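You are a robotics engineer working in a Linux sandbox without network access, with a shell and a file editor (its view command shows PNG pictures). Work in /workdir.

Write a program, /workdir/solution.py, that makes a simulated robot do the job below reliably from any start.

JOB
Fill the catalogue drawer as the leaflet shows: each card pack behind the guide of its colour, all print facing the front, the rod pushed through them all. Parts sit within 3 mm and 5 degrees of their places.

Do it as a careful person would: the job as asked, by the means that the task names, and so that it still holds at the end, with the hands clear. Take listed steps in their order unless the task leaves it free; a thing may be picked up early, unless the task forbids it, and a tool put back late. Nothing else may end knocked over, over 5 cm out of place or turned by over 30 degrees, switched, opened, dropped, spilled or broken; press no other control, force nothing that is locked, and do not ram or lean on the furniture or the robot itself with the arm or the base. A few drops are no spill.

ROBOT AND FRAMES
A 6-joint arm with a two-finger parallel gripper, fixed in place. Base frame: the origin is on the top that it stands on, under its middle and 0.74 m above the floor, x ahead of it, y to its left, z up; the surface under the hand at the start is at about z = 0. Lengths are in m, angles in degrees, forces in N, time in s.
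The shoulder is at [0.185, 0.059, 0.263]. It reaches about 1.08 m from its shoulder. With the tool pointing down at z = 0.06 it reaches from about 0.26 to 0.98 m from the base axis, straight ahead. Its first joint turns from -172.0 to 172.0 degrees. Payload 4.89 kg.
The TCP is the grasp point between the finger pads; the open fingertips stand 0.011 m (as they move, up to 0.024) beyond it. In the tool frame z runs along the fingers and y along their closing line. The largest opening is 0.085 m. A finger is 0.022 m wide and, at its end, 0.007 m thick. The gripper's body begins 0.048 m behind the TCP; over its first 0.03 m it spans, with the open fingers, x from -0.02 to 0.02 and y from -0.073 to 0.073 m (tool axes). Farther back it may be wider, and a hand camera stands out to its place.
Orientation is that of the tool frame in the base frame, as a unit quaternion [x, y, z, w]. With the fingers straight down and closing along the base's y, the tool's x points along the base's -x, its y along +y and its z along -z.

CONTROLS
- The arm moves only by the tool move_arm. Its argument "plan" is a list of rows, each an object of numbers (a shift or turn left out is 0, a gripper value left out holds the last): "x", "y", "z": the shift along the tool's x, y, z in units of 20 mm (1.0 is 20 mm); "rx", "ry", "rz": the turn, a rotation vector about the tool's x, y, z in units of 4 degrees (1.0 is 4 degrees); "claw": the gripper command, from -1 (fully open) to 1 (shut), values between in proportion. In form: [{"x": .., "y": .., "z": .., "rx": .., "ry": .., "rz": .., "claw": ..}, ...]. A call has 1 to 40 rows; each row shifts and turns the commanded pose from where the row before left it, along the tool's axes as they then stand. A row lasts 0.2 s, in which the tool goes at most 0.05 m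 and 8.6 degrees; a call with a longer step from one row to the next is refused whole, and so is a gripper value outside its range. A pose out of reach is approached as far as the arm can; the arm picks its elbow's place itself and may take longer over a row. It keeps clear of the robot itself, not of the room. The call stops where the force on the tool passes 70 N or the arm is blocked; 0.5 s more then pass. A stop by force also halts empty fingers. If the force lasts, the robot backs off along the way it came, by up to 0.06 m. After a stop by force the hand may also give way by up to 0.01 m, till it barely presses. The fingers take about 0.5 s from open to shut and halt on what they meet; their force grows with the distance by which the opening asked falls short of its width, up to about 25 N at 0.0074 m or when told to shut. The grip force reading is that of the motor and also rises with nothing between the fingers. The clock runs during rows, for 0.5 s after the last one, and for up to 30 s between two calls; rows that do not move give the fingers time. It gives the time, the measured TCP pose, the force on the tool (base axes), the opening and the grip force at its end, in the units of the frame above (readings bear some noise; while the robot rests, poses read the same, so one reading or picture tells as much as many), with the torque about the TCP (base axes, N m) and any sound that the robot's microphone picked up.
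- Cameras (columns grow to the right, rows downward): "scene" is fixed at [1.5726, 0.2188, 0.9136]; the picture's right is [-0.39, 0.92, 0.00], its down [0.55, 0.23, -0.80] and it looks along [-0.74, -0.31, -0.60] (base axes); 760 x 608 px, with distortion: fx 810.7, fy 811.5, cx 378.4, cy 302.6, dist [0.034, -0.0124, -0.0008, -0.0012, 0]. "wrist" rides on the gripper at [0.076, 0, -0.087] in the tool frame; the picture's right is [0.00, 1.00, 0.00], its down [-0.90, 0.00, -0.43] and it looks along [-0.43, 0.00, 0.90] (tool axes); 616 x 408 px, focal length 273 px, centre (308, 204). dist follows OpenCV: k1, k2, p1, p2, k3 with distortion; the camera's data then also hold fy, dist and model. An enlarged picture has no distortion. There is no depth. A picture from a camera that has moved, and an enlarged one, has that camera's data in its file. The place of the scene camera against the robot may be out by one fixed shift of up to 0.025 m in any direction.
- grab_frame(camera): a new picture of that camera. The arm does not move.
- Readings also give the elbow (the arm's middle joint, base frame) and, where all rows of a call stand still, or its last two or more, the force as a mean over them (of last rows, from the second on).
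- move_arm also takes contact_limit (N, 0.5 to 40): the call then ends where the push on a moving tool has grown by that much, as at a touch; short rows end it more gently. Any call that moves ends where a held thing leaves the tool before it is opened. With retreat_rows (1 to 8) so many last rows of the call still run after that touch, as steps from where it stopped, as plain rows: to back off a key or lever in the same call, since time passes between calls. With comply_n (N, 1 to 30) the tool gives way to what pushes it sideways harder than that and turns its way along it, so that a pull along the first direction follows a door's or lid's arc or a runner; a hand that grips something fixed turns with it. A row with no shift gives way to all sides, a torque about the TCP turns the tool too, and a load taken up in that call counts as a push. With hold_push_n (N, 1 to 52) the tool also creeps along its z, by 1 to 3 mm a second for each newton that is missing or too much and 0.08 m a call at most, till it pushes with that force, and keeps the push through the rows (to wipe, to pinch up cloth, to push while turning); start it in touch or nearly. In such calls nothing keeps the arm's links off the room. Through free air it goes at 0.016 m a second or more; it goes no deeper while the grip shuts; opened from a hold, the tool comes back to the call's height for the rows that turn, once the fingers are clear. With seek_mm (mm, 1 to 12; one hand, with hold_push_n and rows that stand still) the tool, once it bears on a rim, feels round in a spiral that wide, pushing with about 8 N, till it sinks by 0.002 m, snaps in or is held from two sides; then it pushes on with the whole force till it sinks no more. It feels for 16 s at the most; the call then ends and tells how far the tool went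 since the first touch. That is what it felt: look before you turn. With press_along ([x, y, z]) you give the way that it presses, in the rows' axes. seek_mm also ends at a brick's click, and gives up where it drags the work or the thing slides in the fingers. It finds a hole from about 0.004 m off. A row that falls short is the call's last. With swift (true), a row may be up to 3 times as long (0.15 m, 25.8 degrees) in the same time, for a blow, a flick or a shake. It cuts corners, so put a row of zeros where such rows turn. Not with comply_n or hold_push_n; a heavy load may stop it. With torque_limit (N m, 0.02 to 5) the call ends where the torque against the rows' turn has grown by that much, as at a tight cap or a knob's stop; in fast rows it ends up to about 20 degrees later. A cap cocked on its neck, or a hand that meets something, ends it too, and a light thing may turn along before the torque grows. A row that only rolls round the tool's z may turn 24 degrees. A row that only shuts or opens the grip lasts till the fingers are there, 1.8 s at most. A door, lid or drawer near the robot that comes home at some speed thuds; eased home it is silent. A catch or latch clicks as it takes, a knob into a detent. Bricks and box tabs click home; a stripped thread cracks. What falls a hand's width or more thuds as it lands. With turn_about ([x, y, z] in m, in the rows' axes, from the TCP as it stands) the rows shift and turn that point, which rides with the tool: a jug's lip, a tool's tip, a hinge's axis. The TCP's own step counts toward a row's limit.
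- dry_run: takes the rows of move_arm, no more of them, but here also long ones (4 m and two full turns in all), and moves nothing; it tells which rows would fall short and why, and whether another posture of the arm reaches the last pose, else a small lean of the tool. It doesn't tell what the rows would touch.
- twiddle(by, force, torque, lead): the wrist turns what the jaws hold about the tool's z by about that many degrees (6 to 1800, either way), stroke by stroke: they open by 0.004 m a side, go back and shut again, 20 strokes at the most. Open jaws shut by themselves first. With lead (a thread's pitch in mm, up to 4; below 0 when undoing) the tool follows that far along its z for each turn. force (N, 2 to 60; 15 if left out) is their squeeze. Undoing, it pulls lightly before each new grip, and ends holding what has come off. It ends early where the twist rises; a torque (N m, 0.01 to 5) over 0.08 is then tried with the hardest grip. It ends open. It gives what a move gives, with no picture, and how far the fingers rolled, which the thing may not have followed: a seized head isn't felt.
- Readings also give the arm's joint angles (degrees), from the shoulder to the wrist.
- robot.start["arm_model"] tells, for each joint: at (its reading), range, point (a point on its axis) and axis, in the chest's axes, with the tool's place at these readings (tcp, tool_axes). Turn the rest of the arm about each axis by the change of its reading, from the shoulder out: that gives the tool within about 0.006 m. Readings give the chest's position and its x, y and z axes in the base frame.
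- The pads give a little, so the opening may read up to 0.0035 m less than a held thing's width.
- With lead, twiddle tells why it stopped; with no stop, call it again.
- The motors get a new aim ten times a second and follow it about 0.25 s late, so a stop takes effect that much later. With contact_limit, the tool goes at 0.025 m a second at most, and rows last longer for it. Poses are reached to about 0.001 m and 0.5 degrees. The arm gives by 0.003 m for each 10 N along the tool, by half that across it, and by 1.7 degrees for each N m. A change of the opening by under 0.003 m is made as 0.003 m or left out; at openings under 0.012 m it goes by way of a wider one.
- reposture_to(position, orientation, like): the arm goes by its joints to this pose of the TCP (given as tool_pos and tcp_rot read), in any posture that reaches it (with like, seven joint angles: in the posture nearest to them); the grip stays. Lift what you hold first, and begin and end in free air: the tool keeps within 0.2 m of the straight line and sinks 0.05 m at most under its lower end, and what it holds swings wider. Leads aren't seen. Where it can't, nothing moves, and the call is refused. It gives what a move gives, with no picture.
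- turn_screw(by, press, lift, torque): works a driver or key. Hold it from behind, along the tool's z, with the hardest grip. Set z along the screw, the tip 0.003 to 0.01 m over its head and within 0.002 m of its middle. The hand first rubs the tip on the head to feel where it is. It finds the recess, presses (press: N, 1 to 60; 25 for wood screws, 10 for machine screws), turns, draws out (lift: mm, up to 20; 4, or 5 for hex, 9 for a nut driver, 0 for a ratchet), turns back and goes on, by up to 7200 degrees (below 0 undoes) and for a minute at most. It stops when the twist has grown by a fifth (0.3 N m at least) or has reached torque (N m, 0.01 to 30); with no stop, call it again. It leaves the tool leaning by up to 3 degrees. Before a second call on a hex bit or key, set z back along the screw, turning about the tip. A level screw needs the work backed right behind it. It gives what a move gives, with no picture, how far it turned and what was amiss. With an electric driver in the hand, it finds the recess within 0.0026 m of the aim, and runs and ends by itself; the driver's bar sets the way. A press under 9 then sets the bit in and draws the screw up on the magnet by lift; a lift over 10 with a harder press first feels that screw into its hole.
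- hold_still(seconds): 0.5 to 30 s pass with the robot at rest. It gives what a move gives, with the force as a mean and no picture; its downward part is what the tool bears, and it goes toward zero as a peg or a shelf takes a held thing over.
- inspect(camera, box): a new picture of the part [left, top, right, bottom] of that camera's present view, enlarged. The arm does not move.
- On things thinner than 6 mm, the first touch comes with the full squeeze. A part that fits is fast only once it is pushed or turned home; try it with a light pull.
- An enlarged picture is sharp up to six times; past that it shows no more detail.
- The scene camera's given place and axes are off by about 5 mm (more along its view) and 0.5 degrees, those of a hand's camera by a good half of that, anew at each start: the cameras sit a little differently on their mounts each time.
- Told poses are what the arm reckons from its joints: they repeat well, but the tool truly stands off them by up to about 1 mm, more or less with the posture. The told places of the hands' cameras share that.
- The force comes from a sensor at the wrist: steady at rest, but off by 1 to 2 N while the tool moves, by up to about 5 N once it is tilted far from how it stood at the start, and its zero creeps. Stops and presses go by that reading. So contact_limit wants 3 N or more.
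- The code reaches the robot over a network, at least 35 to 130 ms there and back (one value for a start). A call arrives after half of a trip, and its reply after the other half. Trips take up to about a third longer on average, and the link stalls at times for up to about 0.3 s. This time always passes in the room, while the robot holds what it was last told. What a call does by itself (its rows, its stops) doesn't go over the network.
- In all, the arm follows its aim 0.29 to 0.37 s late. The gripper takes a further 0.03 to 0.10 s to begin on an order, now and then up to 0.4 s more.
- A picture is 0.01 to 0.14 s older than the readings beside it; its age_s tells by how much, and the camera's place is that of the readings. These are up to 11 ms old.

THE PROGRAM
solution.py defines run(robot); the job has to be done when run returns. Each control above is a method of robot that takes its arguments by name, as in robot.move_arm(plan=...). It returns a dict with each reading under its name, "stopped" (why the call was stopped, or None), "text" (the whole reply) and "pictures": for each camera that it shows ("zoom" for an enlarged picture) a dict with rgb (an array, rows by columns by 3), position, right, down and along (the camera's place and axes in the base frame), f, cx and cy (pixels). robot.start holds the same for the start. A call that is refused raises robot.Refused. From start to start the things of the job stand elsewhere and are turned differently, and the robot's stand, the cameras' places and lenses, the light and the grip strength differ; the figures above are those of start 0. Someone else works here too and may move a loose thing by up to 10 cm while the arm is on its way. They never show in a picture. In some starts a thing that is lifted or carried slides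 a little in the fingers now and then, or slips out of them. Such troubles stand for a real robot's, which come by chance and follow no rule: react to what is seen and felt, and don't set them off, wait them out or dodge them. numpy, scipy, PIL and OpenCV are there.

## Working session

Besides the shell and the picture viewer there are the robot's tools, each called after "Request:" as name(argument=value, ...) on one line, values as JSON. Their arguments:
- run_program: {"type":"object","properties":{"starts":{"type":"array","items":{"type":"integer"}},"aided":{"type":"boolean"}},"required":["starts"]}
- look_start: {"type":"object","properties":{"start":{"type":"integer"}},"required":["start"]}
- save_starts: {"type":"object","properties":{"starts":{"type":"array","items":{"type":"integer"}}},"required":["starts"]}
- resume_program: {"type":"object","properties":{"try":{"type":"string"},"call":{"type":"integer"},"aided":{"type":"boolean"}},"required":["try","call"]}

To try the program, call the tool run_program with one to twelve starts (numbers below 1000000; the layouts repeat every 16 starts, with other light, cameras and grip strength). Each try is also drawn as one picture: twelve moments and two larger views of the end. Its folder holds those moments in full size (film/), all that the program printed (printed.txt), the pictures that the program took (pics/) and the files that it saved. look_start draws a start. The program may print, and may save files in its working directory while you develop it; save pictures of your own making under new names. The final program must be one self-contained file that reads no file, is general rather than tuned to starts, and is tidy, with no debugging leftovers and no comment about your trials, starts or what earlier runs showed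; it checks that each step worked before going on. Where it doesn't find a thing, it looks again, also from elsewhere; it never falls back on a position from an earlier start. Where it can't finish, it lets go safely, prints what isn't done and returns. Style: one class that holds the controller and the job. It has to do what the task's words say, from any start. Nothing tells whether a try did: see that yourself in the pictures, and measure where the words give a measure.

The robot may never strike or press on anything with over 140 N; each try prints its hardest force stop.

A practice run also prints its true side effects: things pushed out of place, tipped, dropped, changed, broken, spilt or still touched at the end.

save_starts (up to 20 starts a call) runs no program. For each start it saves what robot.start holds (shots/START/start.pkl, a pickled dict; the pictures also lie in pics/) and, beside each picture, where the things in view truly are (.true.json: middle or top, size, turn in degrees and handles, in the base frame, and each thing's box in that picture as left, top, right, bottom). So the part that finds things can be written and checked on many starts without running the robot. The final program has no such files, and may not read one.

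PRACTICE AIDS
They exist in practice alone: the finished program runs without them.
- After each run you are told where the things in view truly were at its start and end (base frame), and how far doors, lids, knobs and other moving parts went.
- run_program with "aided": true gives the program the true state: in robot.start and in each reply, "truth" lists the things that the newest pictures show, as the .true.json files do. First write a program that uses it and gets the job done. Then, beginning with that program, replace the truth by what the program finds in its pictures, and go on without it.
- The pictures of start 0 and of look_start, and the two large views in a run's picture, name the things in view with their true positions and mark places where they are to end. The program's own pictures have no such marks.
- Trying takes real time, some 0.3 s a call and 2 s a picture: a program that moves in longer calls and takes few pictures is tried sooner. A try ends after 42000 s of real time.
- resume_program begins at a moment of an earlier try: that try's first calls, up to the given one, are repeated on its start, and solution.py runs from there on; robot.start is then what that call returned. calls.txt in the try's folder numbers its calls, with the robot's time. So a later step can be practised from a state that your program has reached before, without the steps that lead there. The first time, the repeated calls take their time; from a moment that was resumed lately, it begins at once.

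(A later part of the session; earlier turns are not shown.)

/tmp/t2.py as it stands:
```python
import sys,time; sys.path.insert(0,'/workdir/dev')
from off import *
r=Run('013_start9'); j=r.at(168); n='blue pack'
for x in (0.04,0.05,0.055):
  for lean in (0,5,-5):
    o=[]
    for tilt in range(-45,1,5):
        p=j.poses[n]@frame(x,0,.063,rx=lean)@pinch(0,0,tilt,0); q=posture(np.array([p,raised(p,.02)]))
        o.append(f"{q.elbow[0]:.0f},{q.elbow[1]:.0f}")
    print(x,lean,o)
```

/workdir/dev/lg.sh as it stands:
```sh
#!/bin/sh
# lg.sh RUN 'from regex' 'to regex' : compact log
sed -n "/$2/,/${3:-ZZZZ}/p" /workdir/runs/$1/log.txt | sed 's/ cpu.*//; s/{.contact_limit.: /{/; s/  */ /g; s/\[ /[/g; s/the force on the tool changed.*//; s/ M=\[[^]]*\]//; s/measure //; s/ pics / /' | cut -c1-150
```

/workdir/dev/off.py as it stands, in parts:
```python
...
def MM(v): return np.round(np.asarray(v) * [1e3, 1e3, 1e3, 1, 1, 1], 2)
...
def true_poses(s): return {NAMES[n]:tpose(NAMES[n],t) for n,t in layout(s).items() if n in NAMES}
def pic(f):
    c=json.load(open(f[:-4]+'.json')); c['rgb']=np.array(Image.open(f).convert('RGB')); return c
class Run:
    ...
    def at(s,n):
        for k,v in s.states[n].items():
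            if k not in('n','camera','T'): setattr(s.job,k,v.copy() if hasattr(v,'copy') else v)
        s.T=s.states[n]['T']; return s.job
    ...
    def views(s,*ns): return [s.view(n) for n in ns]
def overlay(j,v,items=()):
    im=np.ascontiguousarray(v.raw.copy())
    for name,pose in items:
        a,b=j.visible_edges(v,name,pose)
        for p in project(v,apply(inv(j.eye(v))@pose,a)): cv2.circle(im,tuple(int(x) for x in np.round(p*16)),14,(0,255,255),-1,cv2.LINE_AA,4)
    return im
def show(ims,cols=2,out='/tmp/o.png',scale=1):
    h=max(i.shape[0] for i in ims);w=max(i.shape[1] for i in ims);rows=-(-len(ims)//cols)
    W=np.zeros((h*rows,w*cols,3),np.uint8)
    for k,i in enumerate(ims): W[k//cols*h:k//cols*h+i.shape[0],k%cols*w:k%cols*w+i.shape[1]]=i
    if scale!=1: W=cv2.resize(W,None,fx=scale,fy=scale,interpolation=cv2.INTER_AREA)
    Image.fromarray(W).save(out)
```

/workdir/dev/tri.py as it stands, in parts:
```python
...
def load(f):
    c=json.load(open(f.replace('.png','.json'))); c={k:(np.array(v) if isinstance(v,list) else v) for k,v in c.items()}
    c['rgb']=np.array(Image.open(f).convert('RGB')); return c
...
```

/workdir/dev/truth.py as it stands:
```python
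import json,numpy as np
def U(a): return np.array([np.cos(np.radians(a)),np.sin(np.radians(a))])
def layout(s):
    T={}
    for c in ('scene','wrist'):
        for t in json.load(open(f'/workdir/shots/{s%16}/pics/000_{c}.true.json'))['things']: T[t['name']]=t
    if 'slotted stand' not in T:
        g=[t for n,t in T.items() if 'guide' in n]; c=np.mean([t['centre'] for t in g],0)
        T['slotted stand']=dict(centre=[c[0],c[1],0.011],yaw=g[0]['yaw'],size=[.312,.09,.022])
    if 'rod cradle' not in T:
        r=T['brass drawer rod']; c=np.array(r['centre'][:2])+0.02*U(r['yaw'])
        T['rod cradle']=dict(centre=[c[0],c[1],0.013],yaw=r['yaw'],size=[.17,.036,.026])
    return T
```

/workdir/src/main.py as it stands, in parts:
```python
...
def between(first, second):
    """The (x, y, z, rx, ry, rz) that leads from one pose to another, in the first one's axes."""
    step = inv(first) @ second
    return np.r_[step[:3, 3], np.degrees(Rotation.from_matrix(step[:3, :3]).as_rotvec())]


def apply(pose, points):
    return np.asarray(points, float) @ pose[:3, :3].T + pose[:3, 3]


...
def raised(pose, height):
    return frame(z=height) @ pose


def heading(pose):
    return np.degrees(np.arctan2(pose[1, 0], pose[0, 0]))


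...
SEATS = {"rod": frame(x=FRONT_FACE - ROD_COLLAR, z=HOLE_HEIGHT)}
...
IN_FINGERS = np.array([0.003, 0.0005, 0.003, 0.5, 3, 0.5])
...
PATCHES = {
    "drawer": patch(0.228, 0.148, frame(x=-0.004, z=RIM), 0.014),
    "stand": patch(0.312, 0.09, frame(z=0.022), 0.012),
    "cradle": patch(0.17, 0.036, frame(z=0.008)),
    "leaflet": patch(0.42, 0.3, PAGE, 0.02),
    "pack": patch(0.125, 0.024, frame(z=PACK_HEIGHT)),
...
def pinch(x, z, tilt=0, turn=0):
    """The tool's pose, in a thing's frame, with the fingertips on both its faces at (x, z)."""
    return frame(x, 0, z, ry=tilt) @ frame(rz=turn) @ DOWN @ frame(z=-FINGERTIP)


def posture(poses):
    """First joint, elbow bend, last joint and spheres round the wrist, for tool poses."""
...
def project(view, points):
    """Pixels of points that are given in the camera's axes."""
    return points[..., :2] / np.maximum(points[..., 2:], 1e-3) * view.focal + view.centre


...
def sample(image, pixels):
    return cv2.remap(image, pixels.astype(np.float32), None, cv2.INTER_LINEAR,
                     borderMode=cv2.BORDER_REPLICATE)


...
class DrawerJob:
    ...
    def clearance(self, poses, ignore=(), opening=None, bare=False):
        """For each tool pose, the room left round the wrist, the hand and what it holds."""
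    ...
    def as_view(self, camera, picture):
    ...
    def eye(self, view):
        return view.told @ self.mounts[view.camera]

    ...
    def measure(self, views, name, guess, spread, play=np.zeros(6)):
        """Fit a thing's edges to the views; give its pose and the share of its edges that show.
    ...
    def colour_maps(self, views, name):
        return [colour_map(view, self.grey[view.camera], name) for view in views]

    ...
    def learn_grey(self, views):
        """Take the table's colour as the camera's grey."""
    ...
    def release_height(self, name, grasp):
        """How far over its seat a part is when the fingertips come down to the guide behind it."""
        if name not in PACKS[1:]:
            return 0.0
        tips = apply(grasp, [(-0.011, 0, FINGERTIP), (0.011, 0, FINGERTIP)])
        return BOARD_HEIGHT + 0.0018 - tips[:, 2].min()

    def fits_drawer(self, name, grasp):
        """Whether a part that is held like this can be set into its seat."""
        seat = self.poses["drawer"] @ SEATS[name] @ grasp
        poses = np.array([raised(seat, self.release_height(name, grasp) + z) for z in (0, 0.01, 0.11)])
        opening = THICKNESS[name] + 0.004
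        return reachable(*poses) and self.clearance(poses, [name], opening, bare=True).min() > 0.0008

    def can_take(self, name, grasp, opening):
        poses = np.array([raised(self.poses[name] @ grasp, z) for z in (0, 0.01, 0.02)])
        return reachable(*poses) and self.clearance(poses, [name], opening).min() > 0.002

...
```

```bash
cd /workdir && sed -i 's/range(-45,1,5)/range(0,46,5)/; s/(0,5,-5)/(0,4)/' /tmp/t2.py && cat >> /tmp/t2.py <<'E'
for x in (.0425,.05):
  for tilt in (20,25,30,35):
    for turn in (0,180):
        g=pinch(x,.063,tilt,turn); seat=j.poses['drawer']@SEATS[n]@g
        print(x,tilt,turn,j.can_take(n,g,.034),j.fits_drawer(n,g),posture(seat[None]).last.round(),posture((j.poses[n]@g)[None]).last.round(),(j.clearance(raised(seat,j.release_height(n,g))[None],[n],.028)*1e3).round(1),end=' | ')
    print()
print(between(r.true['leaflet'],j.leaflet))
E
python3 /tmp/t2.py; dev/lg.sh 013_start9 'GRASP white guide' 'SITS' | grep -E 'feel|HOLD|stopped'
```

```text
0.04 0 ['0,0', '0,0', '0,0', '9,6', '18,16', '23,22', '26,26', '29,29', '31,31', '33,33']
0.04 4 ['0,0', '12,10', '20,19', '25,24', '29,29', '32,32', '35,34', '36,36', '38,38', '39,39']
0.05 0 ['0,0', '0,0', '0,0', '14,12', '20,19', '24,24', '28,27', '30,30', '32,32', '34,34']
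0.05 4 ['0,0', '16,15', '23,22', '27,26', '31,30', '34,33', '36,35', '37,37', '39,39', '39,40']
0.055 0 ['0,0', '0,0', '0,0', '15,13', '21,20', '25,25', '28,28', '31,31', '33,33', '34,34']
0.055 4 ['7,1', '18,16', '24,23', '28,27', '31,31', '34,34', '36,36', '38,38', '39,39', '40,40']
0.0425 20 0 True False [-157.] [-82.] [-50.2] | 0.0425 20 180 True False [23.] [98.] [-50.2] | 
0.0425 25 0 True False [-158.] [-83.] [-46.9] | 0.0425 25 180 True False [22.] [97.] [-46.9] | 
0.0425 30 0 True False [-160.] [-84.] [-44.1] | 0.0425 30 180 True False [20.] [96.] [-44.1] | 
0.0425 35 0 True False [-161.] [-85.] [-46.4] | 0.0425 35 180 True False [19.] [95.] [-46.4] | 
0.05 20 0 True False [-157.] [-82.] [-45.5] | 0.05 20 180 True False [23.] [98.] [-45.5] | 
0.05 25 0 True False [-159.] [-83.] [-46.6] | 0.05 25 180 True False [21.] [97.] [-46.6] | 
0.05 30 0 True False [-160.] [-85.] [-45.1] | 0.05 30 180 True False [20.] [95.] [-45.1] | 
0.05 35 0 True False [-162.] [-86.] [-44.] | 0.05 35 180 True False [18.] [94.] [-44.] | 
[   0.11    0.      0.     -0.     -0.   -126.58]
HOLD white guide tool in part [-1.8 -0.29 -102.1 0.01 5.09 0.06] vs seat [-0.16 -0.31 121.51 0.31 0.17 0.01]
 feel True vs seat [-0.28 -0.41 52.41 0.31 0.18 -0.08]
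HOLD white guide tool in part [-1.79 0.03 -102.01 0.12 5.17 0.13] vs seat [-0.52 -0.34 52.58 0.21 0.24 -0. ]
 feel True vs seat [-0.49 -0.14 48.58 0.21 0.24 -0. ]
 #141 t=251 move 8 {3.5} p=[546.2 -368. 154.7] w=3.0 F=[0.3, -0.1, 0.2] stopped in row 6: 
 feel False vs seat [0.19 -0.2 46.68 0.19 -0.08 -0.01]
HOLD white guide tool in part [-1.61 -0.09 -101.61 0.06 5.12 0.25] vs seat [-0.39 -0.52 52.05 0.15 -0.04 0.1 ]
 feel True vs seat [0.55 -0.36 48.15 0.15 -0.04 0.1 ]
 feel True vs seat [0.54 -0.36 48.65 0.15 -0.04 0.1 ]
 feel True vs seat [-0.03 0.44 48.85 0.15 -0.04 0.1 ]
 feel True vs seat [0.33 -0.43 48.45 0.15 -0.04 0.1 ]
 feel True vs seat [0.05 0.33 48.85 0.15 -0.04 0.1 ]
 feel True vs seat [0.2 0.61 42.35 0.15 -0.04 0.1 ]
HOLD white guide tool in part [-1.58 -0.5 -99.43 0.07 5.1 0.25] vs seat [0.2 0.18 44.53 0.14 -0.06 0.1 ]
 #154 t=268 move 14 {5} p=[547.2 -368.3 108.8] w=3.0 F=[-0.4, 0.3, 0.4] stopped in row 14: 
 feel False vs seat [0.41 0.09 3.33 0.14 -0.06 0.1 ]
```

```bash
cd /workdir && grep -E 'search leaflet' runs/01[23]*/log.txt | cut -c1-130; cat > /tmp/t2.py <<'E'
import sys,time; sys.path.insert(0,'/workdir/dev')
from off import *
r=Run('013_start9'); j=r.at(153); n='white guide'; V=r.views(152,153); g=j.poses[n]
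for k in range(5):
    p,m=j.measure(V,n,g,IN_FINGERS); print(MM(between(g,p)),round(m,3))
ims=[overlay(j,v,[(n,g)]) for v in V]
j=r.at(95); V=r.views(88,95)
for v in V: ims.append((np.nan_to_num(j.colour_maps([v],'leaflet')[0],nan=.3)[...,None]*[150,0,0]+v.raw*.4).astype(np.uint8))
show(ims,scale=0.85)
E
python3 /tmp/t2.py
```

```text
runs/012_start9/log.txt:search leaflet score 0.72 at [ 437.75 -615.51    0.  ] ERR [-112.2    2.5    0. ] yaw -127.1 tilt 0 cpu 0.
runs/013_start9/log.txt:search leaflet score 0.73 at [ 447.58 -604.66    0.  ] ERR [-102.4   13.3    0. ] yaw -127.4 tilt 0 cpu 0.
runs/013_start9/log.txt:search leaflet score 0.75 at [ 438.71 -616.42    0.  ] ERR [-111.3    1.6    0. ] yaw -126.6 tilt 0 cpu 0.
[-0.01 -0.42  2.18 -0.01 -0.01 -0.01] 0.732
[ 0.   -0.43 -0.36 -0.01 -0.02  0.  ] 0.74
[ 0.   -0.43 -0.36 -0.   -0.01 -0.  ] 0.739
[-0.   -0.42  2.18 -0.01 -0.01 -0.01] 0.731
[ 0.02 -0.43 -0.36 -0.01 -0.01  0.  ] 0.741
```

View /tmp/o.png

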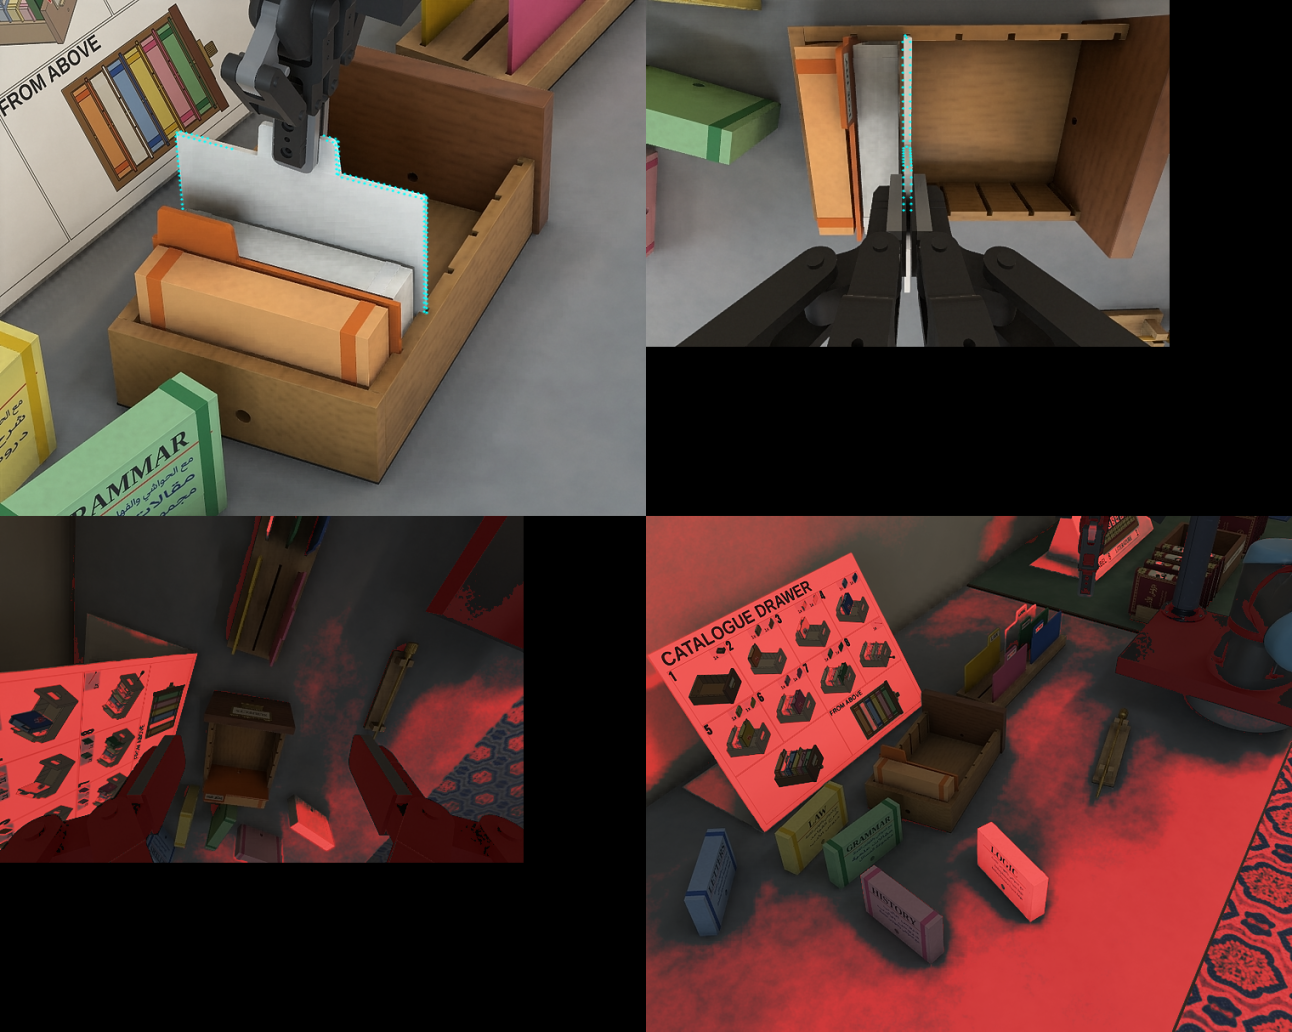

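```bash
cd /workdir && cat > /tmp/t2.py <<'E'
import sys,time; sys.path.insert(0,'/workdir/dev')
from off import *
r=Run('013_start9'); j=r.at(95)
for s in range(16):
    p=pic(f'/workdir/shots/{s}/pics/000_scene.png'); p['rgb']=pickle.load(open(f'/workdir/shots/{s}/start.pkl','rb'))['pictures']['scene']['rgb']; v=j.as_view('scene',p); T=true_poses(s); j.mounts['scene']=np.eye(4)
    sc=v.told; j.middle=sc[:2,3]+sc[:2,2]*(0.05-sc[2,3])/sc[2,2]; j.learn_grey([v]); hsv=cv2.cvtColor(v.rgb/j.grey['scene'],cv2.COLOR_RGB2HSV)
    def at(P): return sample(hsv,project(v,apply(inv(v.told),P))[None])[0]
    tab=at(np.c_[j.middle+j.random.uniform(-1,1,(3000,2))*[.45,.3]+[0,.05],np.zeros(3000)]); tab=tab[tab[:,1]<.12,2]
    lf=at(apply(T['leaflet'],PATCHES['leaflet'].inside)) if 'leaflet' in T else np.zeros((1,3))
    print(s,j.grey['scene'].round(),'table',np.percentile(tab,[20,50,85]),'leaf V',np.percentile(lf[:,2],[50,90]),'S',np.percentile(lf[:,1],30).round(2), T['leaflet'][:2,3] if 'leaflet' in T else '',round(heading(T.get('leaflet',np.eye(4)))))
E
python3 /tmp/t2.py
```

```text
0 [104.  98.  92.] table [0.91 1.1  1.41] leaf V [1.69 1.85] S 0.02 [ 0.55 -0.52] -178
1 [116. 114. 115.] table [0.93 1.17 1.31] leaf V [0. 0.] S 0.0  0
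2 [120. 116. 107.] table [0.94 1.12 1.41] leaf V [1.85 1.97] S 0.02 [ 0.62 -0.54] -175
3 [123. 120. 116.] table [0.67 1.11 1.33] leaf V [0. 0.] S 0.0  0
4 [101.  97.  90.] table [0.96 1.12 1.31] leaf V [1.76 1.87] S 0.03 [ 0.5  -0.55] 179
5 [103.  99.  94.] table [0.96 1.11 1.5 ] leaf V [0. 0.] S 0.0  0
6 [143. 134. 127.] table [0.89 1.08 1.25] leaf V [1.62 1.77] S 0.04 [ 0.54 -0.57] 180
7 [88. 85. 75.] table [0.81 1.09 1.47] leaf V [0. 0.] S 0.0  0
8 [92. 85. 81.] table [0.84 1.11 1.47] leaf V [1.81 1.96] S 0.02 [ 0.49 -0.61] 178
9 [103. 101.  97.] table [0.96 1.14 1.33] leaf V [1.75 1.83] S 0.02 [ 0.55 -0.62] 179
10 [124. 124. 123.] table [0.78 1.1  1.32] leaf V [0. 0.] S 0.0  0
11 [112. 111. 110.] table [0.94 1.12 1.32] leaf V [1.61 1.84] S 0.04 [ 0.54 -0.58] -178
12 [101.  96.  91.] table [0.91 1.14 1.38] leaf V [1.73 1.83] S 0.01 [ 0.52 -0.6 ] -180
13 [118. 119. 115.] table [0.87 1.12 1.39] leaf V [1.58 1.84] S 0.04 [ 0.49 -0.58] 178
14 [104.  95.  90.] table [0.81 0.99 1.16] leaf V [0. 0.] S 0.0  0
15 [ 92.  98. 103.] table [0.92 1.01 1.54] leaf V [0. 0.] S 0.0  0
```

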